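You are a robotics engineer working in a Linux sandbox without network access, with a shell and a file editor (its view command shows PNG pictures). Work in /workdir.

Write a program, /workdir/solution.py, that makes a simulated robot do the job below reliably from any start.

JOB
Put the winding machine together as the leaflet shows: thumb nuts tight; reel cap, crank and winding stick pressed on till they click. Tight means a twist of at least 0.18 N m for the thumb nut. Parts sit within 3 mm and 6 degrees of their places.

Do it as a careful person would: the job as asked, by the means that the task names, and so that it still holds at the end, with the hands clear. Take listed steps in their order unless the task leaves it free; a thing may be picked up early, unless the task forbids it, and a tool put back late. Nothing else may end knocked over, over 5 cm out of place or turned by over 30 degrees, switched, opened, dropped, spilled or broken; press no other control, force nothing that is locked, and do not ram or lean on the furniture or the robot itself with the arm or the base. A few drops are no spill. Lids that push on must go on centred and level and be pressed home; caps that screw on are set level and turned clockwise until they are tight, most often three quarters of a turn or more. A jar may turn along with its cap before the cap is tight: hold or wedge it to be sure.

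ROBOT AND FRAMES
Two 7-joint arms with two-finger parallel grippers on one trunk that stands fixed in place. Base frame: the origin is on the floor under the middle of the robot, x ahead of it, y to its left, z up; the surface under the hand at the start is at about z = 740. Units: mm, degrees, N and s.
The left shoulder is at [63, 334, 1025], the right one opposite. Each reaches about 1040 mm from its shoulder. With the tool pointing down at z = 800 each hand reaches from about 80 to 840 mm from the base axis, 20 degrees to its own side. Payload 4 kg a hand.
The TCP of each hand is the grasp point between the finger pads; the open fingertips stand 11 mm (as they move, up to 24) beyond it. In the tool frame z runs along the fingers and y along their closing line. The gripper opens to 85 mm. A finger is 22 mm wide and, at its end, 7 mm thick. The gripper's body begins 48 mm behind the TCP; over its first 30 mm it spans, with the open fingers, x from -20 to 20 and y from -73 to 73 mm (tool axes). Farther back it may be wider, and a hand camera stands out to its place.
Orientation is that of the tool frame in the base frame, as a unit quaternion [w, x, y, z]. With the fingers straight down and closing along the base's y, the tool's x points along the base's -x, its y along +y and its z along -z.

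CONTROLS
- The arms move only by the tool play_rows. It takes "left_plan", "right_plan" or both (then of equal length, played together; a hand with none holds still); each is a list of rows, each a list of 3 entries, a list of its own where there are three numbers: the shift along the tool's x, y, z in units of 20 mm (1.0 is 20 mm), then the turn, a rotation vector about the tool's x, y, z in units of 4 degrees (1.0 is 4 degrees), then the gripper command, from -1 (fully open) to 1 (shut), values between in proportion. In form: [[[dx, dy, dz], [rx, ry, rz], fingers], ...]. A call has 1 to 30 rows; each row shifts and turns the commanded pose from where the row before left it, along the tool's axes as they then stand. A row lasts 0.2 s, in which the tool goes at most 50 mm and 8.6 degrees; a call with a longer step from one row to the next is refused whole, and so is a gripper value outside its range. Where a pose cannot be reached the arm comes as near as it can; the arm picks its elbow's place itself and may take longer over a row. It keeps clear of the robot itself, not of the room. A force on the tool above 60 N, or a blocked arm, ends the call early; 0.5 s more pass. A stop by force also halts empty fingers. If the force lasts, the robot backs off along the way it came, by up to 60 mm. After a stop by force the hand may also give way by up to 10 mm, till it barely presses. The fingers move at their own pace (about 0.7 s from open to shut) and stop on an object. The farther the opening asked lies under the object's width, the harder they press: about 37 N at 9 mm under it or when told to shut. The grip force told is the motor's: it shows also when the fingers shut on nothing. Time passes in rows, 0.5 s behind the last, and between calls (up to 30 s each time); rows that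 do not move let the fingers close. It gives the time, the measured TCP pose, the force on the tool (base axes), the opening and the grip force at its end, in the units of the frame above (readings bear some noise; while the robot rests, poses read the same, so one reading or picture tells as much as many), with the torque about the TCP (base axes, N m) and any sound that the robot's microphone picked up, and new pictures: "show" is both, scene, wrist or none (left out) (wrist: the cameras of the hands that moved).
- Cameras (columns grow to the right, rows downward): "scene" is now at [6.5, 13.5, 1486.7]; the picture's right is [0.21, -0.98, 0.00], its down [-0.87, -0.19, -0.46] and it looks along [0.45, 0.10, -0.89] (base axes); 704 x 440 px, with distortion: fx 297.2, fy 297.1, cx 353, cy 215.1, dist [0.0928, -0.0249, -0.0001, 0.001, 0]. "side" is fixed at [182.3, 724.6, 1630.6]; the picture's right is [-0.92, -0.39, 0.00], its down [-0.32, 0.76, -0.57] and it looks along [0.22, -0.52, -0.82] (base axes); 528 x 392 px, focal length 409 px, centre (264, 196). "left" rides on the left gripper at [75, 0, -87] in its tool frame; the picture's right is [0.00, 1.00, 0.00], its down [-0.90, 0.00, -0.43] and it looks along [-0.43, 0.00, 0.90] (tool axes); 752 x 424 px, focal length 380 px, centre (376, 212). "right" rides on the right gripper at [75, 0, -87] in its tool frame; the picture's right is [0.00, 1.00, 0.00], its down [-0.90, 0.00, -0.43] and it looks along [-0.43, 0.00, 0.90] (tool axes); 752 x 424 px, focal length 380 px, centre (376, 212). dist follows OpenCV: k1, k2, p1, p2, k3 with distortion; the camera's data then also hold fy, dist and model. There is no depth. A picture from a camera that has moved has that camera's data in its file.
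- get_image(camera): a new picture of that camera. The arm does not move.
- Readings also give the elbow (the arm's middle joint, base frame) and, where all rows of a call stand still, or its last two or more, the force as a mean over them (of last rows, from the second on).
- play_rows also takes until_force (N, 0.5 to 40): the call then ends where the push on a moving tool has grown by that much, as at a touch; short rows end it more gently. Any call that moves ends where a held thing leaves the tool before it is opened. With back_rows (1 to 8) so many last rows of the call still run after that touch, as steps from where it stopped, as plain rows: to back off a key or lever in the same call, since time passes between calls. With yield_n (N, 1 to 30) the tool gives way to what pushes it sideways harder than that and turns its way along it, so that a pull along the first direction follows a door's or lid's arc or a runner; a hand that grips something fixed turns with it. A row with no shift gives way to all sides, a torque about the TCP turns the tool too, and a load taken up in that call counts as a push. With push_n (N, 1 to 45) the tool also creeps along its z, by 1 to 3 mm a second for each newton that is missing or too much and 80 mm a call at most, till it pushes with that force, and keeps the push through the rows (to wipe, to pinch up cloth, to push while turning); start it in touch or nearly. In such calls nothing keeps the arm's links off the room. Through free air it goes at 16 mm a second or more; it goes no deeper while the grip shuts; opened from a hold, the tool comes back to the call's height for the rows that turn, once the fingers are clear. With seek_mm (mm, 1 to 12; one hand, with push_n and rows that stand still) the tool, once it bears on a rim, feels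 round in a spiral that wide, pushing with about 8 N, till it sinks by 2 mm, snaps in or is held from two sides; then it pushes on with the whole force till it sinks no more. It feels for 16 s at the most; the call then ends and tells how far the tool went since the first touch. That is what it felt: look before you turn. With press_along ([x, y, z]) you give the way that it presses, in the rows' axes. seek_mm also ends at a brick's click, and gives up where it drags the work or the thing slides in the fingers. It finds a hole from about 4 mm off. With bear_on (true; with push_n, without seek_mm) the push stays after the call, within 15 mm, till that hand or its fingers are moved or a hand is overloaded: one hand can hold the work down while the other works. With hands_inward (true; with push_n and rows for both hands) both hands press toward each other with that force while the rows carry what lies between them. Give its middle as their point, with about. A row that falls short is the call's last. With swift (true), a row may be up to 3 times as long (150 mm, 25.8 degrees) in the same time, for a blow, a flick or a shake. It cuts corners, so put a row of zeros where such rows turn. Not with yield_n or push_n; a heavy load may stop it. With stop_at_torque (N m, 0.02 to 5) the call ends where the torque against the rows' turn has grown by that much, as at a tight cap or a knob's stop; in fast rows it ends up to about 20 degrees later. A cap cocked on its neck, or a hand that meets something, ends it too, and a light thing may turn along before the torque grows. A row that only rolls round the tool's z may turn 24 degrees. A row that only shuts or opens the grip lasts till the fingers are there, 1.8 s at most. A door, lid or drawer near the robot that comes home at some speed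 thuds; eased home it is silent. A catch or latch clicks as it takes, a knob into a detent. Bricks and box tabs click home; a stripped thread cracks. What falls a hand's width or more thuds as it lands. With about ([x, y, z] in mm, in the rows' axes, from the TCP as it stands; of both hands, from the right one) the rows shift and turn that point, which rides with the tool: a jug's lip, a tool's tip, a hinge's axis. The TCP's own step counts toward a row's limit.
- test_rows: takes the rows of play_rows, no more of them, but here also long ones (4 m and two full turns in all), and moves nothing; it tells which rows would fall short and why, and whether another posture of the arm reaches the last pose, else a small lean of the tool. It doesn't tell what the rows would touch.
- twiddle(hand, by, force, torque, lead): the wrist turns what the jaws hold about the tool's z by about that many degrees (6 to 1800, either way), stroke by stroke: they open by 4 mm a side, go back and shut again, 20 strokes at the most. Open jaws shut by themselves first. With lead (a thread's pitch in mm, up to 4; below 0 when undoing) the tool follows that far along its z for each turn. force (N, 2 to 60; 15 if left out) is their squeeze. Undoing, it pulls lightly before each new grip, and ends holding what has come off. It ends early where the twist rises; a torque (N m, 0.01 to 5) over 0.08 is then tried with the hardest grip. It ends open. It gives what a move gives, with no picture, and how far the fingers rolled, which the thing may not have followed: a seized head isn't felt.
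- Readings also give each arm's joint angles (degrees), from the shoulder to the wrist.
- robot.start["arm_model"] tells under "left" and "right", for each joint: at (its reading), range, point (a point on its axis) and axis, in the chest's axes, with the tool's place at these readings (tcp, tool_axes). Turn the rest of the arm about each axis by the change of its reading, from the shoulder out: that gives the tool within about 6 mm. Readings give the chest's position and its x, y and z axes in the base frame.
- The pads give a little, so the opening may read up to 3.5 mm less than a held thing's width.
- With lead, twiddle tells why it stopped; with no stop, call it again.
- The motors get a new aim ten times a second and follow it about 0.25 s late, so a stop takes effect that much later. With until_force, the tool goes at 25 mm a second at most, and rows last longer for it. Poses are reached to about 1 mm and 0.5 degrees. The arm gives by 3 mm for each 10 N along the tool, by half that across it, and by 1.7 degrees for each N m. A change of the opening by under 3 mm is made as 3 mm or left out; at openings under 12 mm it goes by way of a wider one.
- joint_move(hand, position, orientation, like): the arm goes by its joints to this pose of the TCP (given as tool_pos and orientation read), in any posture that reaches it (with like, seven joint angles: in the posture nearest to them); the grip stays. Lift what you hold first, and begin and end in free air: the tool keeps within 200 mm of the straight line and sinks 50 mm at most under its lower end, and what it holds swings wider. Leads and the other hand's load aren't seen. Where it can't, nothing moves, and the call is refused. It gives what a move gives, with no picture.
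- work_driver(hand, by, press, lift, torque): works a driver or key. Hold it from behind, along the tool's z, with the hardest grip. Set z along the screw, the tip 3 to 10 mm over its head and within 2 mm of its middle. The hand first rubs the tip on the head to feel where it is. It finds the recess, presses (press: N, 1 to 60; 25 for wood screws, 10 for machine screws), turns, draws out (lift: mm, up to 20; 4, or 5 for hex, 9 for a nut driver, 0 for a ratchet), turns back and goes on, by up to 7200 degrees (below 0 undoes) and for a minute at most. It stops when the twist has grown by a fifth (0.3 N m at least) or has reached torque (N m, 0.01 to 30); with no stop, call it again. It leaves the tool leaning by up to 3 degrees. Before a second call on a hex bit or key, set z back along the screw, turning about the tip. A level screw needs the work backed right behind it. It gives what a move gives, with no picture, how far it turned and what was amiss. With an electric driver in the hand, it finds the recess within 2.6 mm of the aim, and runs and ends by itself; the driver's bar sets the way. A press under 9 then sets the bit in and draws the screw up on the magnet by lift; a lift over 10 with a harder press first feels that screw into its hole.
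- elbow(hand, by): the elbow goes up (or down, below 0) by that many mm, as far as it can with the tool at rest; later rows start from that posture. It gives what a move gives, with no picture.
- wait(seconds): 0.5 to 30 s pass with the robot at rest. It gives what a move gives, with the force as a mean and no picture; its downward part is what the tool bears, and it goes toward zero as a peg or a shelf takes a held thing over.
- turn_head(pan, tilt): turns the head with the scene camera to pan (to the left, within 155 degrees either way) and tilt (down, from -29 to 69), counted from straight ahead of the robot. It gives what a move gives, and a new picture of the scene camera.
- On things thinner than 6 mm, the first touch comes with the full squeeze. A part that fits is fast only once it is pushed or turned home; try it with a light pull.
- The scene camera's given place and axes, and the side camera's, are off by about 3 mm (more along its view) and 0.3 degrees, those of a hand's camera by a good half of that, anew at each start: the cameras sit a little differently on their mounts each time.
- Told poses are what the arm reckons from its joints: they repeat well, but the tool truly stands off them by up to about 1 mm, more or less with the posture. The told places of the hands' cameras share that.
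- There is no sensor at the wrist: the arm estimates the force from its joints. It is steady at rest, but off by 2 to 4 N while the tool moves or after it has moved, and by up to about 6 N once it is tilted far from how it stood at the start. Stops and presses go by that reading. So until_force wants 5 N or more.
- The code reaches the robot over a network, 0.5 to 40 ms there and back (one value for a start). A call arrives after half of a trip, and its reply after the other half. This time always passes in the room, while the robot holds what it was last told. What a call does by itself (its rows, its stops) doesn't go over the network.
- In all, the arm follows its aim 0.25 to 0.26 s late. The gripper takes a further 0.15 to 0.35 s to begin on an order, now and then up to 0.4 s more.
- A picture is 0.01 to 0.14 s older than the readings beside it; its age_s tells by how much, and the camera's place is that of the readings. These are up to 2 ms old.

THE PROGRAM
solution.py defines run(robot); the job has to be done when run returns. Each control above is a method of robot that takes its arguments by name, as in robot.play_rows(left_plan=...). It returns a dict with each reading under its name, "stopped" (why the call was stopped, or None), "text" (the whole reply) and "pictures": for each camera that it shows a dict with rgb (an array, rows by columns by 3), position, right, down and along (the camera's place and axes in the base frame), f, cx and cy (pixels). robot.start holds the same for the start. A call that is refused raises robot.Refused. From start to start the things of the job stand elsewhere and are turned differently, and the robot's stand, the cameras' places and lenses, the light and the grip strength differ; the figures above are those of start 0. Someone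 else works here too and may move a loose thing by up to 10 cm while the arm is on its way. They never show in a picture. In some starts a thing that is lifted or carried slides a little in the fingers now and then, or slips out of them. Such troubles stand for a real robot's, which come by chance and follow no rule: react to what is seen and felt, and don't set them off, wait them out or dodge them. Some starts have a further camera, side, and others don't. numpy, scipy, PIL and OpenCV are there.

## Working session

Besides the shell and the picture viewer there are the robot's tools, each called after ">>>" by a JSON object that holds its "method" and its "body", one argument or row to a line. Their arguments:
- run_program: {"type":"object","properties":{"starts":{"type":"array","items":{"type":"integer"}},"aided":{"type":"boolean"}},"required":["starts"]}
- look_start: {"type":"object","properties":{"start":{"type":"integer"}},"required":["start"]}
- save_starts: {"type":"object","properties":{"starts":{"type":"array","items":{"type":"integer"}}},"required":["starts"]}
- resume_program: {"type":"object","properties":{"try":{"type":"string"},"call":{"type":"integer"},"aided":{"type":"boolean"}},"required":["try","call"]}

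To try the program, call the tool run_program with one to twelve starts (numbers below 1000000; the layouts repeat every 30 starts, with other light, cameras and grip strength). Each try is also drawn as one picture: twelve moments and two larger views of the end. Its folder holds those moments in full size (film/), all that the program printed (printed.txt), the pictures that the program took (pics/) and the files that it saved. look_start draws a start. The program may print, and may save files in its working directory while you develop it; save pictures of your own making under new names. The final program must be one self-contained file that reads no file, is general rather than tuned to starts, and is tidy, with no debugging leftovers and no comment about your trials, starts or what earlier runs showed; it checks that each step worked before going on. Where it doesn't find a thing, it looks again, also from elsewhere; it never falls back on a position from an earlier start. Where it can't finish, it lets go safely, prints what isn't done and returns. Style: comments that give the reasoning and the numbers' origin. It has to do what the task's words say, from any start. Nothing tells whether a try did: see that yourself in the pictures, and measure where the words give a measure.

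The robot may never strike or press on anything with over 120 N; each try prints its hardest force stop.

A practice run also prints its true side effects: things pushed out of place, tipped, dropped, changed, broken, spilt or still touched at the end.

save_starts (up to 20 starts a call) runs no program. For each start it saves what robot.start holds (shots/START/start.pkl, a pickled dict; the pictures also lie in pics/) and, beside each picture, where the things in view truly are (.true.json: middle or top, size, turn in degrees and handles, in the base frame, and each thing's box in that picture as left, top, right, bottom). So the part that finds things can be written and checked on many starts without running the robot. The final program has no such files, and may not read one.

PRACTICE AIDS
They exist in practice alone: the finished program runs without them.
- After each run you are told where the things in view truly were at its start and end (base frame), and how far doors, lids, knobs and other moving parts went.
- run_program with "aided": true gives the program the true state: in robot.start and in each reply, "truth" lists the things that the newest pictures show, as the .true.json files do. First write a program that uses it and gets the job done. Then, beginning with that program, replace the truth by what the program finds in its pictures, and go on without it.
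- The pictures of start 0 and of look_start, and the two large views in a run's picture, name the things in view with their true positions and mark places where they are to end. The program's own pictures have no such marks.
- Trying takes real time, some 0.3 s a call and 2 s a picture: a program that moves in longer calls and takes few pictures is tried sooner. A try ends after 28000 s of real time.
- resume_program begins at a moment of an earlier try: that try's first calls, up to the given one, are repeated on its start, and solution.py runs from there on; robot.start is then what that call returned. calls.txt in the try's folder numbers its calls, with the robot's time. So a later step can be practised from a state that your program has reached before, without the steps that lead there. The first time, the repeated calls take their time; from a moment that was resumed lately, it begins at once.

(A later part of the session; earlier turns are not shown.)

```bash
cd /workdir && cat src/a_head.py src/b_shapes.py src/c_parts.py
```

```text
"""Put the winding machine together as its leaflet shows."""
import math
from collections import Counter, namedtuple
from functools import cached_property, lru_cache

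import cv2
import numpy as np
from scipy.spatial import ConvexHull
from scipy.spatial.transform import Rotation

# ---------------------------------------------------------------- geometry

UP = np.array([0.0, 0.0, 1.0])


def unit(v):
    return v / np.linalg.norm(v, axis=-1, keepdims=True)


def turn(axis, degrees):
    return Rotation.from_rotvec(unit(np.asarray(axis, float)) * math.radians(degrees)).as_matrix()


def rotvec(matrix):
    return Rotation.from_matrix(matrix).as_rotvec()


def angle_between(a, b):
    return math.degrees(math.acos(np.clip(unit(a) @ unit(b), -1, 1)))


def heading(v):
    return math.degrees(math.atan2(v[1], v[0]))


def wrap(degrees):
    return (degrees + 180) % 360 - 180


class Pose:
    """A rigid placement: the columns of R are its axes, t is its origin."""

    def __init__(self, t=(0, 0, 0), R=np.eye(3)):
        self.t, self.R = np.array(t, float), np.array(R, float)

    def __matmul__(self, other):
        return Pose(self(other.t), self.R @ other.R)

    def __call__(self, points):
        return np.asarray(points, float) @ self.R.T + self.t

    def local(self, points):
        return (np.asarray(points, float) - self.t) @ self.R

    def inverse(self):
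        return Pose(-self.t @ self.R, self.R.T)

    def shifted(self, by):
        return Pose(self.t + by, self.R)

    def twisted(self, twist, pivot):
        """Shifted by twist[:3] and turned by the rotation vector twist[3:] about pivot."""
        R = Rotation.from_rotvec(twist[3:]).as_matrix()
        return Pose(pivot + R @ (self.t - pivot) + twist[:3], R @ self.R)


def level(x, y, z, yaw=0.0):
    return Pose((x, y, z), turn(UP, yaw))


# ---------------------------------------------------------------- shapes

def ring(radius, z, centre=(0, 0), spacing=2.0):
    """Points round a level circle, their tangents and their outward directions."""
    n = max(12, 4 * round(math.pi * radius / spacing / 2))
    a = (np.arange(n) + 0.5) * 2 * math.pi / n
    out = np.column_stack([np.cos(a), np.sin(a), np.zeros(n)])
    return out * radius + [centre[0], centre[1], z], np.cross(UP, out), out


def segment(a, b, spacing=2.0):
    """Points along a line and their tangents."""
    a, b = np.array(a, float), np.array(b, float)
    n = max(1, round(np.linalg.norm(b - a) / spacing))
    return a + np.outer((np.arange(n) + 0.5) / n, b - a), np.tile(unit(b - a), (n, 1))


class Lathe:
    """A turned solid. The profile lists (radius, height, colour of the band
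    that begins there) from the bottom up; a level band is a face."""

    def __init__(self, profile, centre=(0, 0), rims=None):
        self.profile, self.centre = profile, np.array([centre[0], centre[1], 0.0])
        self.r = np.array([p[0] for p in profile], float)
        self.z = np.array([p[1] for p in profile], float)
        self.rims = range(len(profile)) if rims is None else rims
        self.lo = self.centre + [-self.r.max(), -self.r.max(), self.z.min()]
        self.hi = self.centre + [self.r.max(), self.r.max(), self.z.max()]

    def contains(self, points, margin=0.0):
        p = points - self.centre
        radius = np.interp(p[..., 2], self.z + 1e-6 * np.arange(len(self.z)), self.r)
        return ((p[..., 2] > self.z[0] - margin) & (p[..., 2] < self.z[-1] + margin)
                & (p[..., 0] ** 2 + p[..., 1] ** 2 < np.maximum(radius + margin, 0) ** 2))

    def vertices(self):
        return np.vstack([ring(r, z, self.centre, 1.0)[0] for r, z in zip(self.r, self.z)])

    def creases(self, spacing):
        return [ring(self.r[i], self.z[i], self.centre, spacing)[:2] for i in self.rims if self.r[i] > 0]

    def flanks(self, eye, spacing):
        """The lines along which the view from eye grazes each band."""
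        e, lines = eye - self.centre, []
        for r0, z0, r1, z1 in zip(self.r, self.z, self.r[1:], self.z[1:]):
            if z1 - z0 < 2:
                continue
            cosine = (r0 + (r1 - r0) / (z1 - z0) * (e[2] - z0)) / max(math.hypot(e[0], e[1]), 1e-6)
            for side in (-1, 1) if abs(cosine) < 1 else ():
                a = math.atan2(e[1], e[0]) + side * math.acos(cosine)
                out = np.array([math.cos(a), math.sin(a), 0])
                lines.append(segment(self.centre + r0 * out + z0 * UP, self.centre + r1 * out + z1 * UP, spacing))
        return lines

    def skin(self, spacing):
        """Surface points, their normals and their colour, band by band."""
        for (r0, z0, colour), (r1, z1, _) in zip(self.profile, self.profile[1:]):
            length = math.hypot(r1 - r0, z1 - z0)
            n = max(1, round(length / spacing))
            for s in (np.arange(n) + 0.5) / n:
                points, _, out = ring(r0 + s * (r1 - r0), z0 + s * (z1 - z0), self.centre, spacing)
                yield points, (out * (z1 - z0) - UP * (r1 - r0)) / length, colour


class Box:
    """A box whose edges are rounded with the radius given."""

    def __init__(self, lo, hi, colour=None, rounding=0.0):
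        self.lo, self.hi = np.array(lo, float), np.array(hi, float)
        self.colour, self.rounding = colour, rounding

    def contains(self, points, margin=0.0):
        beyond = np.maximum(self.lo - points, points - self.hi) + self.rounding
        outside = np.sqrt((np.maximum(beyond, 0) ** 2).sum(-1))
        return outside + np.minimum(beyond.max(-1), 0) < self.rounding + margin

    def vertices(self):
        return np.stack(np.meshgrid(*zip(self.lo, self.hi)), -1).reshape(-1, 3)

    def corners(self, spacing):
        """The twelve lines round which the edges are rounded, each with its way out."""
        lo, hi = self.lo + self.rounding, self.hi - self.rounding
        for along in np.eye(3):
            for i, j in ((-1, -1), (-1, 1), (1, -1), (1, 1)):
                out = i * np.roll(along, 1) + j * np.roll(along, 2)
                yield (*segment(np.where(out > 0, hi, lo), np.where(out + along > 0, hi, lo), spacing), out)

    def creases(self, spacing):
        return [] if self.rounding else [line[:2] for line in self.corners(spacing)]

    def flanks(self, eye, spacing):
        lines = []
        for points, tangents, out in self.corners(spacing) if self.rounding else ():
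            normal = unit(np.cross(tangents[0], eye - points[0]))
            normal *= np.sign(normal @ out)
            if (normal * out > -1e-9).all():
                lines.append((points + self.rounding * normal, tangents))
        return lines

    def skin(self, spacing):
        counts = np.maximum(1, np.round((self.hi - self.lo) / spacing)).astype(int)
        ticks = [lo + (np.arange(n) + 0.5) / n * (hi - lo) for lo, hi, n in zip(self.lo, self.hi, counts)]
        for k in range(3):
            for sign, bound in ((-1, self.lo), (1, self.hi)):
                axes = [[bound[k]] if i == k else ticks[i] for i in range(3)]
                points = np.stack(np.meshgrid(*axes), -1).reshape(-1, 3)
                yield points, np.tile(sign * np.eye(3)[k], (len(points), 1)), self.colour


class Model:
    """Solids, plus marks: lines on their faces, such as the mouths of holes."""

    def __init__(self, solids, marks=(), spacing=2.0, crease_weight=0.4):
        self.solids, self.spacing, self.crease_weight = solids, spacing, crease_weight
        self.lo = np.min([s.lo for s in solids], 0)
        self.hi = np.max([s.hi for s in solids], 0)
        self.middle, self.radius = (self.lo + self.hi) / 2, np.linalg.norm(self.hi - self.lo) / 2
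        self.marks = [mark[:2] for mark in marks]
        self.creases = [line for s in solids for line in s.creases(spacing)]
        bands = [band for s in solids for band in s.skin(2 * spacing)]
        self.skin = np.vstack([b[0] for b in bands])
        self.normals = np.vstack([b[1] for b in bands])
        self.colours = np.concatenate([[b[2] or ''] * len(b[0]) for b in bands])

    def contains(self, points, margin=0.0):
        inside = np.zeros(points.shape[:-1], bool)
        near = ((points > self.lo - margin) & (points < self.hi + margin)).all(-1)
        if near.any():
            close = points[near]
            inside[near] = np.any([s.contains(close, margin) for s in self.solids], 0)
        return inside

    def hides(self, points, eye, margin=-0.25):
        """Which points are behind this model for the eye (all in the model's frame)."""
        rays = unit(eye - points)
        with np.errstate(divide='ignore', invalid='ignore'):
            a, b = (self.lo - margin - points) / rays, (self.hi + margin - points) / rays
        enter = np.maximum(np.fmin(a, b).max(1), 0)
        leave = np.minimum(np.fmax(a, b).min(1), np.linalg.norm(eye - points, axis=1) - 25)
        hidden, hit = np.zeros(len(points), bool), leave > enter
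        if hit.any():
            steps = enter[hit, None] + np.outer(leave[hit] - enter[hit], np.linspace(0.01, 1, 32) ** 1.5)
            hidden[hit] = self.contains(points[hit, None] + steps[..., None] * rays[hit, None], margin).any(1)
        return hidden

    def facing(self, eye):
        """Indices of the coloured skin points that the eye sees fairly squarely."""
        shown = np.flatnonzero(((unit(eye - self.skin) * self.normals).sum(1) > 0.35) & (self.colours != ''))
        return shown[~self.hides(self.skin[shown], eye)]

    def edges(self, eye):
        """Visible edge points, tangents and weights. Outlines and marks count
        fully; a crease between two faces of one colour may hardly show."""
        flanks = [line for s in self.solids for line in s.flanks(eye, self.spacing)]
        lines = self.creases + flanks + self.marks
        points, tangents = (np.vstack([line[k] for line in lines]) for k in (0, 1))
        crease = np.arange(len(points)) < sum(len(line[0]) for line in self.creases)
        inward = self.contains(points + unit(points - eye), -0.02)
        weights = np.where(crease & inward, self.crease_weight, 1.0)
        keep = ~self.hides(points, eye) & (weights > 0)
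        return points[keep], tangents[keep], weights[keep]


# ---------------------------------------------------------------- the kit
# Sizes in mm, measured from hand-camera pictures of the kit. A part's frame
# has its origin in the middle of its underside, on its bore, and z up.

TABLE = 740.0
PLATE_THICKNESS, TRAY_FLOOR = 10.0, 5.0

# Pins of the base plate: place in the plate's frame (x along it to the right,
# y away from the label, z = 0 on its top), radius and height.
PINS = {'spindle': (-3.5, 30, 3, 20), 'idler': (28, 30, 3, 20), 'drive': (75.5, 30, 3, 20),
        'left stud': (-50, 30, 4, 41), 'right stud': (122, 30, 4, 41), 'tension': (-35, -38, 4, 45),
        'roller': (30, -42, 3, 29), 'reel': (-105, -25, 4, 39)}


def plate_model():
    solids = [Box((-140, -65, -PLATE_THICKNESS), (140, 65, 0), 'green', rounding=2)]
    label = [(57, -52, 0.2), (127, -52, 0.2), (127, -40, 0.2), (57, -40, 0.2)]
    marks = [segment(label[i - 1], label[i]) for i in range(4)]
    for name, (x, y, radius, height) in PINS.items():
        solids.append(Lathe([(radius, 0, None), (radius, height - 2, None), (radius - 1.6, height - 0.4, None)],
                            (x, y), rims=(1, 2)))
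        if name in ('spindle', 'idler', 'drive'):       # the wheels run on brass washers
            solids.append(Lathe([(8, 0, None), (8, 3, None)], (x, y), rims=()))
            marks.append(ring(8, 3, (x, y)))
    return Model(solids, marks, crease_weight=0)


def wheel_model(radius, colour, shaft):
    face = radius - 2.5                                 # the rest is the rubber tyre
    solids = [Lathe([(3.5, 0, colour), (face, 0, 'black'), (radius, 0.6, 'black'), (radius, 13.4, 'black'),
                     (face, 14, colour), (6 if shaft else 4, 14, None)], rims=(2, 3))]
    marks = [ring(face, 14), ring(face, 0), ring(3.6, 0)]
    if shaft:
        solids.append(Lathe([(6, 14, 'steel'), (6, 46, None), (5, 47, 'steel'), (0, 47, None)]))
    else:
        marks.append(ring(3.6, 14))
    return Model(solids, marks)


def bored(profile, bore, rims=None, spacing=1.5):
    """A turned part with a bore right through."""
    height = profile[-1][1]
    return Model([Lathe(profile, rims=rims)], [ring(bore, 0, spacing=spacing), ring(bore, height, spacing=spacing)],
                 spacing)


PLATE = plate_model()
MODELS = {
    'spindle wheel': wheel_model(12, 'blue', True),
    'idler wheel': wheel_model(19, 'white', False),
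    'drive wheel': wheel_model(28, 'red', True),
    'sleeve': bored([(5, 0, 'black'), (9, 0, 'black'), (9, 20, 'black'), (5, 20, None)], 4.8, (1, 2)),
    'bridge bar': Model([Box((-100, -14, 0), (100, 14, 8), 'steel')],
                        [ring(r, z, (x, 0)) for x, r in ((-86, 5), (-39.5, 7), (39.5, 7), (86, 5)) for z in (0, 8)]),
    'thumb nut': bored([(5, 0, 'brass'), (8.5, 0, 'brass'), (8.5, 5, 'brass'), (12.7, 5, 'brass'), (12.7, 13.3, 'brass'),
                        (12, 14, 'brass'), (5, 14, None)], 4.6, (1, 3, 4)),
    'disc': bored([(5, 0, 'steel'), (8, 0, 'steel'), (8, 2, 'steel'), (13, 2, 'steel'), (13, 7, 'steel'), (5.5, 8, None)],
                  5, (1, 3, 4)),
    'spring': bored([(5, 0, None), (6.5, 0, 'steel'), (6.5, 16, 'steel'), (5, 16, None)], 5, (1, 2), 1.2),
    'roller': bored([(4, 0, 'white'), (10, 0, 'white'), (10, 3, 'white'), (8.5, 7, 'white'), (8.5, 17, 'white'),
                     (10, 21, 'white'), (10, 24, 'white'), (4, 24, None)], 3.7, (1, 2, 5, 6)),
    'reel': bored([(5, 0, 'wood'), (25, 0, 'wood'), (25, 3, 'wood'), (23.5, 3, 'pink'), (23.5, 23, 'wood'),
                   (25, 23, 'wood'), (25, 26, 'wood'), (5, 26, None)], 4.5, (1, 2, 5, 6), 2.0),
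    'cap': Model([Lathe([(4.5, 0, 'yellow'), (9, 0, 'yellow'), (9, 13, 'yellow'), (6, 16, 'yellow'), (0, 16, None)],
                        rims=(1, 2, 3))], [ring(4.2, 0)], 1.5),
    'stick': Model([Lathe([(6, 0, 'wood'), (14, 0, 'wood'), (14, 12, 'wood'), (8.5, 60.5, 'wood'), (6, 64.5, 'wood'),
                           (0, 64.5, None)], rims=(1, 3, 4))], [ring(6.3, 0)], crease_weight=0),
    # The crank's x points from the hub to the knob.
    'crank': Model([Lathe([(6, 0, 'steel'), (9.5, 0, 'steel'), (9.5, 13.5, 'steel'), (0, 13.5, None)], rims=(1, 2)),
                    Box((8, -5.7, 6), (42, 5.7, 12.2), 'steel'),
                    Lathe([(4.5, 12.2, 'black'), (7, 16.5, 'black'), (7, 34, 'black'), (4.5, 36, 'black'), (0, 36, None)],
                          (36, 0), rims=(1, 2, 3))], [ring(6.3, 0)], 1.5),
    'block': Model([Box((-6, -15, 0), (6, 15, 6), 'wood')]),    # the crank's rest in its tray
}


def outline(half_x, half_y, z, spacing):
    corners = [(-half_x, -half_y, z), (half_x, -half_y, z), (half_x, half_y, z), (-half_x, half_y, z)]
    return [segment(corners[i - 1], corners[i], spacing) for i in range(4)]


# A tray's frame lies in the middle of its floor. It is found by its felt.
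FELT = Model([Box((-121, -136, -2), (121, 136, 0))], outline(121, 136, 0.2, 6.0), 300.0, crease_weight=0)
RIM = Model([Box((x, -145, -5), (x + 5, 145, 7)) for x in (-130, 125)]
            + [Box((-130, y, -5), (130, y + 5, 7)) for y in (-145, 140)])
TRESTLE = Model([Box((-5, -25, 0), (5, 25, 12))])       # two carry the bridge bar, 40 mm from its middle
# The leaflet stands 60 mm or more behind the plate and leans back by about
# 25 degrees. These steps, in the plate's frame, lie in front of it.
LEAFLET = Model([Box((-280, 120 + z / 3, -10), (280, 400, z + 30)) for z in range(0, 330, 30)], spacing=200.0)
TOUCHED = Model([Box((-11, -4, 0), (11, 4, 2))])        # whatever a fingertip has come down on
```

```bash
cd /workdir && cat src/d_view.py src/e_find.py src/f_things.py
```

```text
# ---------------------------------------------------------------- pictures

class View:
    """One picture with its camera. blockers are (model, pose) pairs that may
    hide things in it."""

    def __init__(self, picture, mount_error=Pose(), grey=(4.3, 0, 0), blockers=()):
        axes = np.column_stack([picture['right'], picture['down'], picture['along']])
        self.told = Pose(picture['position'], Rotation.from_matrix(axes).as_matrix())
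        self.camera = self.told @ mount_error
        self.focal = np.array([picture['f'], picture.get('fy', picture['f'])])
        self.centre = np.array([picture['cx'], picture['cy']]) - 0.5
        self.dist = picture.get('dist')
        self.rgb = np.array(picture['rgb'], np.uint8)
        self.grey = np.array(grey, np.float32)
        self.blockers, self.mask = list(blockers), None
        self.size = np.array(self.rgb.shape[1::-1])
        # Brightness and two colour differences: shadows hardly show in the latter.
        mix = np.array([[0.33, 0.34, 0.33], [0.8, -0.8, 0], [0.4, 0.4, -0.8]], np.float32)
        self.tones = cv2.GaussianBlur(self.rgb.astype(np.float32) @ mix.T, (0, 0), 0.7)

    def pixels(self, local):
        """Pixels of points given in the camera's frame."""
        xy = local[..., :2] / np.maximum(local[..., 2:], 1)
        if self.dist is not None:
            k1, k2, p1, p2, k3 = self.dist
            x, y = xy[..., 0], xy[..., 1]
            r2 = np.minimum(x * x + y * y, 2.5)
            gain = 1 + r2 * (k1 + r2 * (k2 + r2 * k3))
            xy = np.stack([x * gain + 2 * p1 * x * y + p2 * (r2 + 2 * x * x),
                           y * gain + p1 * (r2 + 2 * y * y) + 2 * p2 * x * y], -1)
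        return xy * self.focal + self.centre

    def project(self, points):
        return self.pixels(self.camera.local(points))

    def sees(self, points, border=4):
        uv = self.project(points)
        seen = ((uv > border) & (uv < self.size - 1 - border)).all(-1)
        for model, pose in self.blockers:
            if seen.any():
                seen[seen] = ~model.hides(pose.local(points[seen]), pose.local(self.camera.t), 0.3)
        return seen

    def open_area(self):
        """1 for the pixels that show the room, 0 for the border and the hand."""
        if self.mask is None:
            self.mask = np.pad(np.ones(self.size[::-1] - 4, np.uint8), 2)
            for model, pose in self.blockers[:1]:
                for solid in model.solids:
                    local = self.camera.local(pose(solid.vertices()))
                    if local[:, 2].max() > 40:
                        local[:, 2] = np.maximum(local[:, 2], 10)
                        cv2.fillConvexPoly(self.mask, cv2.convexHull(self.pixels(local).astype(np.int32)), 0)
        return self.mask

    def normals(self, points, tangents):
        """Unit normals, in the picture, of edges given in space."""
        along = unit(self.project(points + 0.1 * tangents) - self.project(points) + 1e-12)
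        return np.column_stack([-along[:, 1], along[:, 0]])

    def edges(self, model, pose):
        points, tangents, weights = model.edges(pose.local(self.camera.t))
        points, tangents = pose(points), tangents @ pose.R.T
        seen = self.sees(points)
        return points[seen], tangents[seen], weights[seen]

    def find_edges(self, points, tangents, reach):
        """Looks across each expected edge, about reach pixels either way. Gives
        the normals, the offsets of the likeliest edges and their clearness (0..1)."""
        uv, normal = self.project(points), self.normals(points, tangents)
        along = np.column_stack([normal[:, 1], -normal[:, 0]])
        offsets = np.arange(-math.ceil(reach) - 2, math.ceil(reach) + 2.1, 0.5)
        across = uv[:, None] + offsets[None, :, None] * normal[:, None]
        profile = np.mean([sample(self.tones, across + s * along[:, None]) for s in (-1.2, 0, 1.2)], 0)
        # Slope per pixel, relative to the brightness there.
        slope = np.linalg.norm(profile[:, 2:] - profile[:, :-2], axis=-1)
        slope /= profile[..., 0].mean(1, keepdims=True) + 15
        before, middle, after = slope[:, :-2], slope[:, 1:-1], slope[:, 2:]
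        clear = np.where((middle >= before) & (middle > after), middle ** 2 / (middle ** 2 + 0.04 ** 2), 0)
        places = offsets[2:-2] + 0.25 * (after - before) / np.maximum(2 * middle - before - after, 1e-6)
        nearness = np.exp(-0.5 * (offsets[2:-2] / (0.6 * reach)) ** 2)
        rows, best = np.arange(len(points)), np.argmax(clear * np.sqrt(middle) * nearness, 1)
        return normal, np.clip(places[rows, best], -reach - 2, reach + 2), clear[rows, best]

    def jacobian(self, points, normal, pivot):
        """Pixels moved along the normal per mm and per radian about pivot."""
        uv = self.project(points)
        gradient = np.column_stack([((self.project(points + 0.01 * e) - uv) * normal).sum(1) / 0.01
                                    for e in np.eye(3)])
        return np.hstack([gradient, np.cross(points - pivot, gradient)])


def sample(image, uv):
    image, uv = np.asarray(image, np.float32), np.asarray(uv, np.float32)
    return cv2.remap(image, uv[..., 0], uv[..., 1], cv2.INTER_LINEAR, borderMode=cv2.BORDER_REPLICATE)


def freedom(x=0.0, y=0.0, z=0.0, about_x=0.0, about_y=0.0, about_z=0.0, axes=np.eye(3)):
    """How far (mm, degrees) a pose is expected to be off along and about the axes."""
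    spread = np.array([x, y, z, *np.radians([about_x, about_y, about_z])])
    return np.kron(np.eye(2), axes) * spread


def robust_solve(A, b, weights, scale, so_far):
    """Least squares that shrugs off outliers; the unknowns are in units of
    their expected spread, which pulls so_far + step toward zero."""
    step = np.zeros(A.shape[1])
    for width in (3 * scale, 2 * scale, scale, scale):
        w = weights / (1 + ((b - A @ step) / width) ** 2) ** 2
        step = np.linalg.solve((A.T * w) @ A + np.eye(len(step)), (A.T * w) @ b - so_far)
    return step


def fit(model, pose, views, free, reaches=(4, 3, 2, 1.5, 1.5)):
    """Moves the pose within free till the model's edges lie on the pictures'."""
    start, pivot, total = pose, pose(model.middle), np.zeros(free.shape[1])
    for reach in reaches:
        rows = []
        for view in views:
            points, tangents, weights = view.edges(model, pose)
            if len(points):
                normal, offset, clear = view.find_edges(points, tangents, reach)
                rows.append((view.jacobian(points, normal, pose(model.middle)) @ free, offset, weights * clear))
        if not rows:
            break
        A, b, w = (np.concatenate(column) for column in zip(*rows))
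        total += robust_solve(A, b, w, 0.7 * reach, total)
        pose = start.twisted(free @ total, pivot)
    return pose


def edge_support(model, pose, views, weakest=False):
    """The share of the model's visible edges that the pictures show within
    about a pixel; with weakest, of those that run in the worst shown direction."""
    rows = [np.zeros((0, 3))]
    for view in views:
        points, tangents, weights = view.edges(model, pose)
        if len(points):
            normal, offset, clear = view.find_edges(points, tangents, 1.5)
            rows.append(np.column_stack([weights * clear * np.exp(-0.5 * offset ** 2), weights, np.arctan2(*normal.T)]))
    found, expected, angles = np.vstack(rows).T
    share = float(found.sum() / max(expected.sum(), 1))
    if not weakest:
        return share
    # Fans 60 degrees wide; one with few edges in it leans toward the overall share.
    fans = np.abs(np.sin(angles - np.radians(np.arange(0, 180, 15))[:, None])) < 0.5
    return float(((fans @ found + 3 * share) / (fans @ expected + 3)).min())

# ---------------------------------------------------------------- finding things

def greenness(rgb):
    r, g, b = np.moveaxis(rgb + 5, -1, 0)
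    return np.minimum((g - r) / (g + r) + (g - b) / (g + b), 0.25)


def greyness(rgb):
    """High on the trays' felt, low on wood."""
    r, _, b = np.moveaxis(rgb + 5, -1, 0)
    return np.minimum((b - r) / (b + r), 0.1)


def find_patch(view, colour, size, around, reach, yaws):
    """The level rectangle of that size within reach of a point that stands out
    most from its border in the colour measure. Gives its pose and contrast."""
    cell, border = 3.0, 4                               # mm, cells
    inner = np.round(np.array(size) / cell / 2).astype(int) * 2 + 1
    outer = inner + 2 * border
    ticks = np.arange(-reach - max(size) / 2 - 20, reach + max(size) / 2 + 21, cell)
    grid = np.stack([*np.meshgrid(ticks, ticks), np.zeros((len(ticks),) * 2)], -1)
    measure, best = colour(cv2.GaussianBlur(view.rgb.astype(np.float32), (0, 0), 0.8)), (None, -np.inf)
    for yaw in yaws:
        frame = level(*around, yaw)
        top_view = sample(measure, view.project(frame(grid)))
        inside, whole = (cv2.boxFilter(top_view, -1, tuple(map(int, k)), normalize=False) for k in (inner, outer))
        contrast = inside / inner.prod() - (whole - inside) / (outer.prod() - inner.prod())
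        contrast[np.abs(grid).max(-1) > reach] = -np.inf
        at = np.unravel_index(contrast.argmax(), contrast.shape)
        if contrast[at] > best[1]:
            best = (Pose(frame(grid[at]), frame.R), contrast[at])
    return best


# The kit's colours against the trays' felt, which serves as a grey card: mean
# and spread of log brightness, log red/green and log green/blue.
COLOURS = {'black': ((-1.0, 0.04, 0.02), (0.55, 0.13, 0.13)), 'steel': ((0.4, 0.04, 0.05), (0.8, 0.08, 0.08)),
           'white': ((0.75, 0.05, 0.1), (0.35, 0.07, 0.08)), 'wood': ((0.25, 0.29, 0.36), (0.65, 0.08, 0.1)),
           'pink': ((0.0, 0.53, -0.12), (0.6, 0.18, 0.16)), 'brass': ((0.0, 0.27, 0.84), (0.6, 0.07, 0.2)),
           'yellow': ((0.1, 0.2, 1.1), (0.55, 0.06, 0.22)), 'red': ((0.0, 0.84, 0.09), (0.5, 0.2, 0.09)),
           'blue': ((-0.4, -0.3, -0.36), (0.6, 0.18, 0.16))}


def log_colour(rgb):
    logs = np.log(rgb + 4)
    return np.stack([logs.mean(-1), logs[..., 0] - logs[..., 1], logs[..., 1] - logs[..., 2]], -1)


def likeness(colours, name):
    mean, spread = np.array(COLOURS[name], np.float32)
    return 1 / (1 + (((colours - mean) / spread) ** 2).sum(-1) / 4) ** 2


def colour_support(model, pose, views):
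    """How well the pictures show the model's colours where it should be (0..1)."""
    matches = []
    for view in views:
        shown = model.facing(pose.local(view.camera.t))
        shown = shown[view.sees(pose(model.skin[shown]))]
        if len(shown):
            colours = log_colour(sample(view.rgb, view.project(pose(model.skin[shown]))[None])[0]) - view.grey
            matches += [likeness(colours[model.colours[shown] == name], name) for name in set(model.colours[shown])]
    return float(np.concatenate(matches).mean()) if matches else 0.0


class Plan:
    """A model resting in one stance, as cameras above it see it: its roughly
    level edges and its coloured skin. yaws are the headings worth trying."""

    def __init__(self, model, stance, yaws):
        self.stance, self.yaws = stance, yaws
        eyes = stance.local(stance(model.middle) + [(x, y, 1000) for x in (-300, 300) for y in (-300, 300)])
        points, tangents, weights = (np.concatenate(column) for column in zip(*map(model.edges, eyes)))
        tangents = tangents @ stance.R.T
        keep = np.random.default_rng(0).permutation(np.flatnonzero((np.abs(tangents[:, 2]) < 0.7) & (weights == 1)))
        self.edges, self.headings = stance(points[keep]), np.degrees(np.arctan2(tangents[keep, 1], tangents[keep, 0]))
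        shown = model.facing(eyes.mean(0))
        self.skin, self.colours = stance(model.skin[shown]), model.colours[shown]


class Sweep:
    """Pictures of an area, laid onto level planes at several heights over its
    floor. What truly lies at a plane's height falls on the same spot in all
    the pictures, so a shape's plan can be tried everywhere at once."""

    CELL, LAYER, DIRECTIONS = 1.5, 4.0, 12      # mm, mm, per half turn

    def __init__(self, views, lo, hi, floor):
        self.views, self.lo, self.layers = views, np.array(lo[:2], float), {}
        counts = np.ceil((np.array(hi[:2]) - self.lo) / self.CELL).astype(int)
        ticks = [start + (np.arange(2 * n) - 0.5) * self.CELL / 2 for start, n in zip(self.lo, counts)]
        plan = np.stack(np.meshgrid(*ticks), -1)
        self.ground = np.concatenate([plan, floor(plan)[..., None]], -1)
        self.shape = tuple(counts[::-1])
        self.places = self.ground[::2, ::2] + [self.CELL / 4, self.CELL / 4, 0]

    def coarse(self, image):
        return cv2.resize(image, self.shape[::-1], interpolation=cv2.INTER_AREA)

    def layer(self, k):
        """Maps of how well plane k shows each edge direction and each colour, in
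        per cent. They come from the pictures' mean colour and mean edge field
        (clearness, turned by twice the angle of the slope)."""
        if k not in self.layers:
            total, weight = np.zeros((*self.shape, 5), np.float32), np.zeros(self.shape, np.float32)
            for view in self.views:
                uv = view.project(self.ground + k * self.LAYER * UP).astype(np.float32)
                tones = sample(view.tones, uv)
                gx, gy = (cv2.Sobel(tones, -1, i, 1 - i) / (4 * (tones[..., :1] + 15)) for i in (1, 0))
                xx, xy, yy = (np.einsum('ijk,ijk->ij', a, b) for a, b in ((gx, gx), (gx, gy), (gy, gy)))
                field = self.coarse(np.stack([xx - yy, 2 * xy], -1) / (xx + yy + 0.09 ** 2)[..., None])
                colour = log_colour(self.coarse(sample(view.rgb, uv))) - view.grey
                seen = self.coarse(sample(view.open_area(), uv)) > 0.99
                total += np.concatenate([field, colour], -1) * seen[..., None]
                weight += seen
            mean = total / np.maximum(weight, 1)[..., None]
            maps = {name: likeness(mean[..., 2:], name) for name in COLOURS}
            for direction in range(self.DIRECTIONS):
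                twice = 2 * math.pi * direction / self.DIRECTIONS
                maps[direction] = -math.cos(twice) * mean[..., 0] - math.sin(twice) * mean[..., 1]
            self.layers[k] = {feature: np.round(100 * match).astype(np.int8) for feature, match in maps.items()}
        return self.layers[k]

    def gather(self, points, features, most):
        """For each cell, the mean match of the features at the points' offsets from it."""
        total, (rows, columns) = np.zeros(self.shape, np.int16), self.shape
        chosen = np.linspace(0, len(points) - 1, min(most, len(points))).astype(int)
        for i, (dx, dy, k) in zip(chosen, np.round(points[chosen] / [self.CELL, self.CELL, self.LAYER]).astype(int)):
            if abs(dx) < columns and abs(dy) < rows:
                total[max(-dy, 0):rows - max(dy, 0), max(-dx, 0):columns - max(dx, 0)] += self.layer(k)[features[i]][
                    max(dy, 0):rows + min(dy, 0), max(dx, 0):columns + min(dx, 0)]
        return total / np.float32(100 * len(chosen))

    def edge_score(self, plan, yaw, most=100):
        directions = np.round((plan.headings + yaw) / 180 * self.DIRECTIONS).astype(int) % self.DIRECTIONS
        return self.gather(plan.edges @ turn(UP, yaw).T, directions, most)

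    def colour_score(self, plan, yaw):
        return self.gather(plan.skin @ turn(UP, yaw).T, plan.colours, 30)

    def covered(self, things):
        """The cells on which these things stand."""
        return np.any([thing.model.contains(thing.pose.local(self.places + height * UP), 1.5)
                       for thing in things for height in (4, 16)], 0)

    def peaks(self, plan, allowed, count):
        """The likeliest poses of a shape."""
        best, yaws = np.zeros(self.shape, np.float32), np.zeros(self.shape)
        for yaw in plan.yaws:
            score = self.edge_score(plan, yaw) * (self.colour_score(plan, yaw) + 0.2) * allowed
            yaws[score > best], best = yaw, np.maximum(best, score)
        for _ in range(count):
            cell = np.unravel_index(best.argmax(), self.shape)
            if best[cell] > 0.03:
                yield level(*self.places[cell], yaws[cell]) @ plan.stance
            best[np.linalg.norm(self.places - self.places[cell], axis=-1) < 9] = 0


def locate(model, guess, views, reach=25, turns=4):
    """Searches round a rough, level pose for a large thing, then fits it."""
    corners = guess(model.skin)
    sweep = Sweep(views, corners.min(0) - reach, corners.max(0) + reach,
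                  lambda plan: np.full(plan.shape[:-1], guess.t[2]))
    near = np.linalg.norm(sweep.places - guess.t, axis=-1) < reach
    plan, found = Plan(model, Pose(), heading(guess.R[:, 0]) + np.arange(-turns, turns + 1)), []
    for yaw in plan.yaws:
        score = np.where(near, sweep.edge_score(plan, yaw, 300), -1)
        found.append((score.max(), level(*sweep.places[np.unravel_index(score.argmax(), score.shape)], yaw)))
    rough = max(found, key=lambda f: f[0])[1]
    ray = unit(rough.t - views[0].camera.t)     # a camera is off most along its view
    fitted = [fit(model, rough.shifted(d * ray), views, freedom(3, 3, 3, 0, 0, 1), (5, 3, 2, 1.5)) for d in (-6, 0, 6)]
    return max(fitted, key=lambda pose: edge_support(model, pose, views))


def calibrate(views, plate):
    """Finds how a hand camera sits on its mount, and the plate's pose, from
    pictures of the plate taken with the hand turned different ways."""
    on_table = freedom(10, 10, 0, 0, 0, 2)
    on_mount = freedom(1.5, 1.5, 3, 0.2, 0.2, 0.2)      # as stated for these cameras
    of_arm = freedom(0.25, 0.25, 0.25, 0.04, 0.04, 0.04)    # the arm's own error from pose to pose
    seen = [locate(PLATE, plate, [view]) for view in views]
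    unknowns, placed = np.zeros(12 + 6 * len(views)), plate
    for reach in (3, 4, 2, 1.5, 1.5):
        rows = []
        for k, (view, near) in enumerate(zip(views, seen)):
            points, tangents, weights = view.edges(PLATE, near)
            normal, offset, clear = view.find_edges(points, tangents, reach)
            offset += ((view.project(points) - view.project(placed(near.local(points)))) * normal).sum(1)
            A = np.zeros((len(points), len(unknowns)))
            A[:, :6] = view.jacobian(points, normal, placed.t) @ on_table
            A[:, 6:12] = -view.jacobian(points, normal, view.camera.t) @ np.kron(np.eye(2), view.camera.R) @ on_mount
            A[:, 12 + 6 * k:18 + 6 * k] = -view.jacobian(points, normal, view.tool.t) @ of_arm
            rows.append((A, offset, weights * clear))
        A, b, w = (np.concatenate(column) for column in zip(*rows))
        unknowns += robust_solve(A, b, w, 4 if reach == 3 else 0.7 * reach, unknowns)
        placed = plate.twisted(on_table @ unknowns[:6], plate.t)
        mount_error = Pose().twisted(on_mount @ unknowns[6:12], np.zeros(3))
        for k, view in enumerate(views):
            view.camera = (view.told @ mount_error).twisted(of_arm @ unknowns[12 + 6 * k:18 + 6 * k], view.tool.t)
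        seen = [placed] * len(views)
    return mount_error, placed, min(edge_support(PLATE, placed, [view]) for view in views)



# ---------------------------------------------------------------- loose parts

KIT = Counter({'spindle wheel': 1, 'idler wheel': 1, 'drive wheel': 1, 'sleeve': 2, 'bridge bar': 1, 'thumb nut': 3,
               'disc': 2, 'spring': 1, 'roller': 1, 'reel': 1, 'stick': 1, 'crank': 1, 'cap': 1, 'block': 1})
REVERSIBLE = {'sleeve', 'spring', 'roller', 'reel', 'idler wheel', 'bridge bar', 'block'}   # alike at both ends
ROUND = set(KIT) - {'bridge bar', 'crank', 'block'}
LIKELY, SURE = 0.35, 0.46      # scores: look-alikes seldom reach the first, real parts seldom miss the second


def resting(model, R, lift=0.0):
    """The pose in which the model, turned by R, rests on z = lift with its middle over the origin."""
    lowest = min((solid.vertices() @ R[2]).min() for solid in model.solids)
    return Pose(-(R @ model.middle) * [1, 1, 0] + (lift - lowest) * UP, R)


@lru_cache(None)
def ways_to_rest(kind):
    """The plans of a part, one for each way in which it can rest."""
    model = MODELS[kind]

    def all_round(R, span, step, lift=0.0):
        return Plan(model, resting(model, R, lift), np.arange(0, span, step))

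    if kind == 'block':
        return [all_round(np.eye(3), 180, 10)]
    if kind == 'bridge bar':
        return [all_round(np.eye(3), 180, 2, lift) for lift in (TRESTLE.hi[2], 0)]
    if kind == 'crank':     # lying, its thin knob sinks by 4 degrees
        return [all_round(R, 360, 10) for R in [np.eye(3)] + [turn((0, 1, 0), 4) @ turn((1, 0, 0), a) for a in (90, -90)]]
    # A turned part rests on a side of its profile's hull that lies under its middle.
    profile = np.vstack([np.column_stack([sign * solid.r, solid.z]) for solid in model.solids for sign in (1, -1)])
    hull = profile[ConvexHull(profile).vertices]
    plans = [all_round(np.eye(3), 1, 1)]
    if kind in ('thumb nut', 'disc', 'cap'):
        plans.append(all_round(turn((0, 1, 0), 180), 1, 1))
    for a, b in zip(hull, np.roll(hull, -1, 0)):
        along = ([0, model.skin[:, 2].mean()] - a) @ (b - a) / ((b - a) @ (b - a))
        if b[1] - a[1] > 4 and 0 < along < 1:
            R = turn((0, 1, 0), 90 + math.degrees(math.atan2(a[0] - b[0], b[1] - a[1])))
            plans.append(all_round(R, 180 if kind in REVERSIBLE else 360, 15))
    return plans


class Thing:
    def __init__(self, kind, pose, model=None):
        self.kind, self.pose, self.model = kind, pose, model or MODELS[kind]
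        self.score = self.evidence = 1.0

    @property
    def middle(self):
        return self.pose(self.model.middle)

    @property
    def tilt(self):
        return angle_between(self.pose.R[:, 2], UP)

    @property
    def standing(self):
        return self.tilt < 20 or (self.kind in REVERSIBLE and self.tilt > 160)

    def overlaps(self, other):
        """Whether the two cannot both be there: they share room, or this one is all but hidden under the other."""
        if np.linalg.norm(self.middle - other.middle) > self.model.radius + other.model.radius:
            return False
        core, other_core = (a.pose(a.model.skin - 2.5 * a.model.normals) for a in (self, other))
        return (other.model.contains(other.pose.local(core)).mean() > 0.05
                or self.model.contains(self.pose.local(other_core)).mean() > 0.05
                or other.model.hides(other.pose.local(core), other.pose.local(self.middle + 1000 * UP)).mean() > 0.6)

    def measure(self, views, shift=2.0, reaches=(4, 3, 2, 1.5), askew=False):
        """Fits the pose to the pictures and scores the match."""
        if askew or self.kind == 'crank' or 8 < self.tilt < 172:
            free = freedom(shift, shift, 1, 4, 4, 5)
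        else:
            free = freedom(shift, shift, 0.7, 0, 0, 0 if self.kind in ROUND else 3)
        self.pose = fit(self.model, self.pose, views, free, reaches)
        return self.judge(views)

    def judge(self, views):
        """Colours and edges of all directions must match, and in more than one
        picture: rims, wood grain and shadows can mimic a part's long sides, or
        its look from one side. A large shape that matches is better evidence
        than a small one, which may be a piece of another."""
        shown = sum(view.sees(self.pose(self.model.skin[::5])).mean() for view in views)
        self.score = (edge_support(self.model, self.pose, views, weakest=True) * min(1.0, shown / 1.5)
                      * colour_support(self.model, self.pose, views) ** 0.3)
        self.evidence = (self.score - 0.25) * len(self.model.skin) ** 0.25
        return self

    def polish(self, views, rounds=20):
        """A part that leans on something rests in none of the expected ways,
        and its fit sticks at a near miss. So fit again from poses round about."""
        for jolt in np.random.default_rng(0).normal(size=(rounds, 6)):
            trial = Thing(self.kind, self.pose.twisted(freedom(2, 2, 1.5, 7, 7, 7) @ jolt, self.middle))
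            if trial.measure(views, askew=True).score > self.score + 0.01:
                self.pose, self.score, self.evidence = trial.pose, trial.score, trial.evidence
        return self


def recognise(sweeps, wanted, known):
    """The parts that the sweeps show, at most as many of each kind as wanted.
    Kinds not found clearly at first are sought more widely among the rest."""
    found, chosen = [], []
    for breadth in (1, 8):
        sure = [thing for thing in chosen if thing.score > SURE]
        for kind, count in (wanted - Counter(thing.kind for thing in sure)).items():
            tried = []
            for sweep in sweeps:
                allowed = ~sweep.covered(known + sure)
                tried += [(Thing(kind, pose).measure(sweep.views), sweep.views)
                          for plan in ways_to_rest(kind) for pose in sweep.peaks(plan, allowed, count + breadth)]
            tried = sorted((pair for pair in tried if not any(pair[0].overlaps(other) for other in known + sure)),
                           key=lambda pair: -pair[0].score)
            for thing, views in tried[:3] if breadth > 1 or kind == 'crank' else ():
                if thing.score > 0.13 and (thing.score < SURE or thing.tilt > 20):
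                    thing.polish(views)
            found += [thing for thing, _ in tried]
        chosen = []
        for thing in sorted(found, key=lambda thing: -thing.evidence):
            if (thing.score > LIKELY and sum(other.kind == thing.kind for other in chosen) < wanted[thing.kind]
                    and not any(thing.overlaps(other) for other in chosen)):
                chosen.append(thing)
    recognise.found = found  # DEV
    return chosen
```

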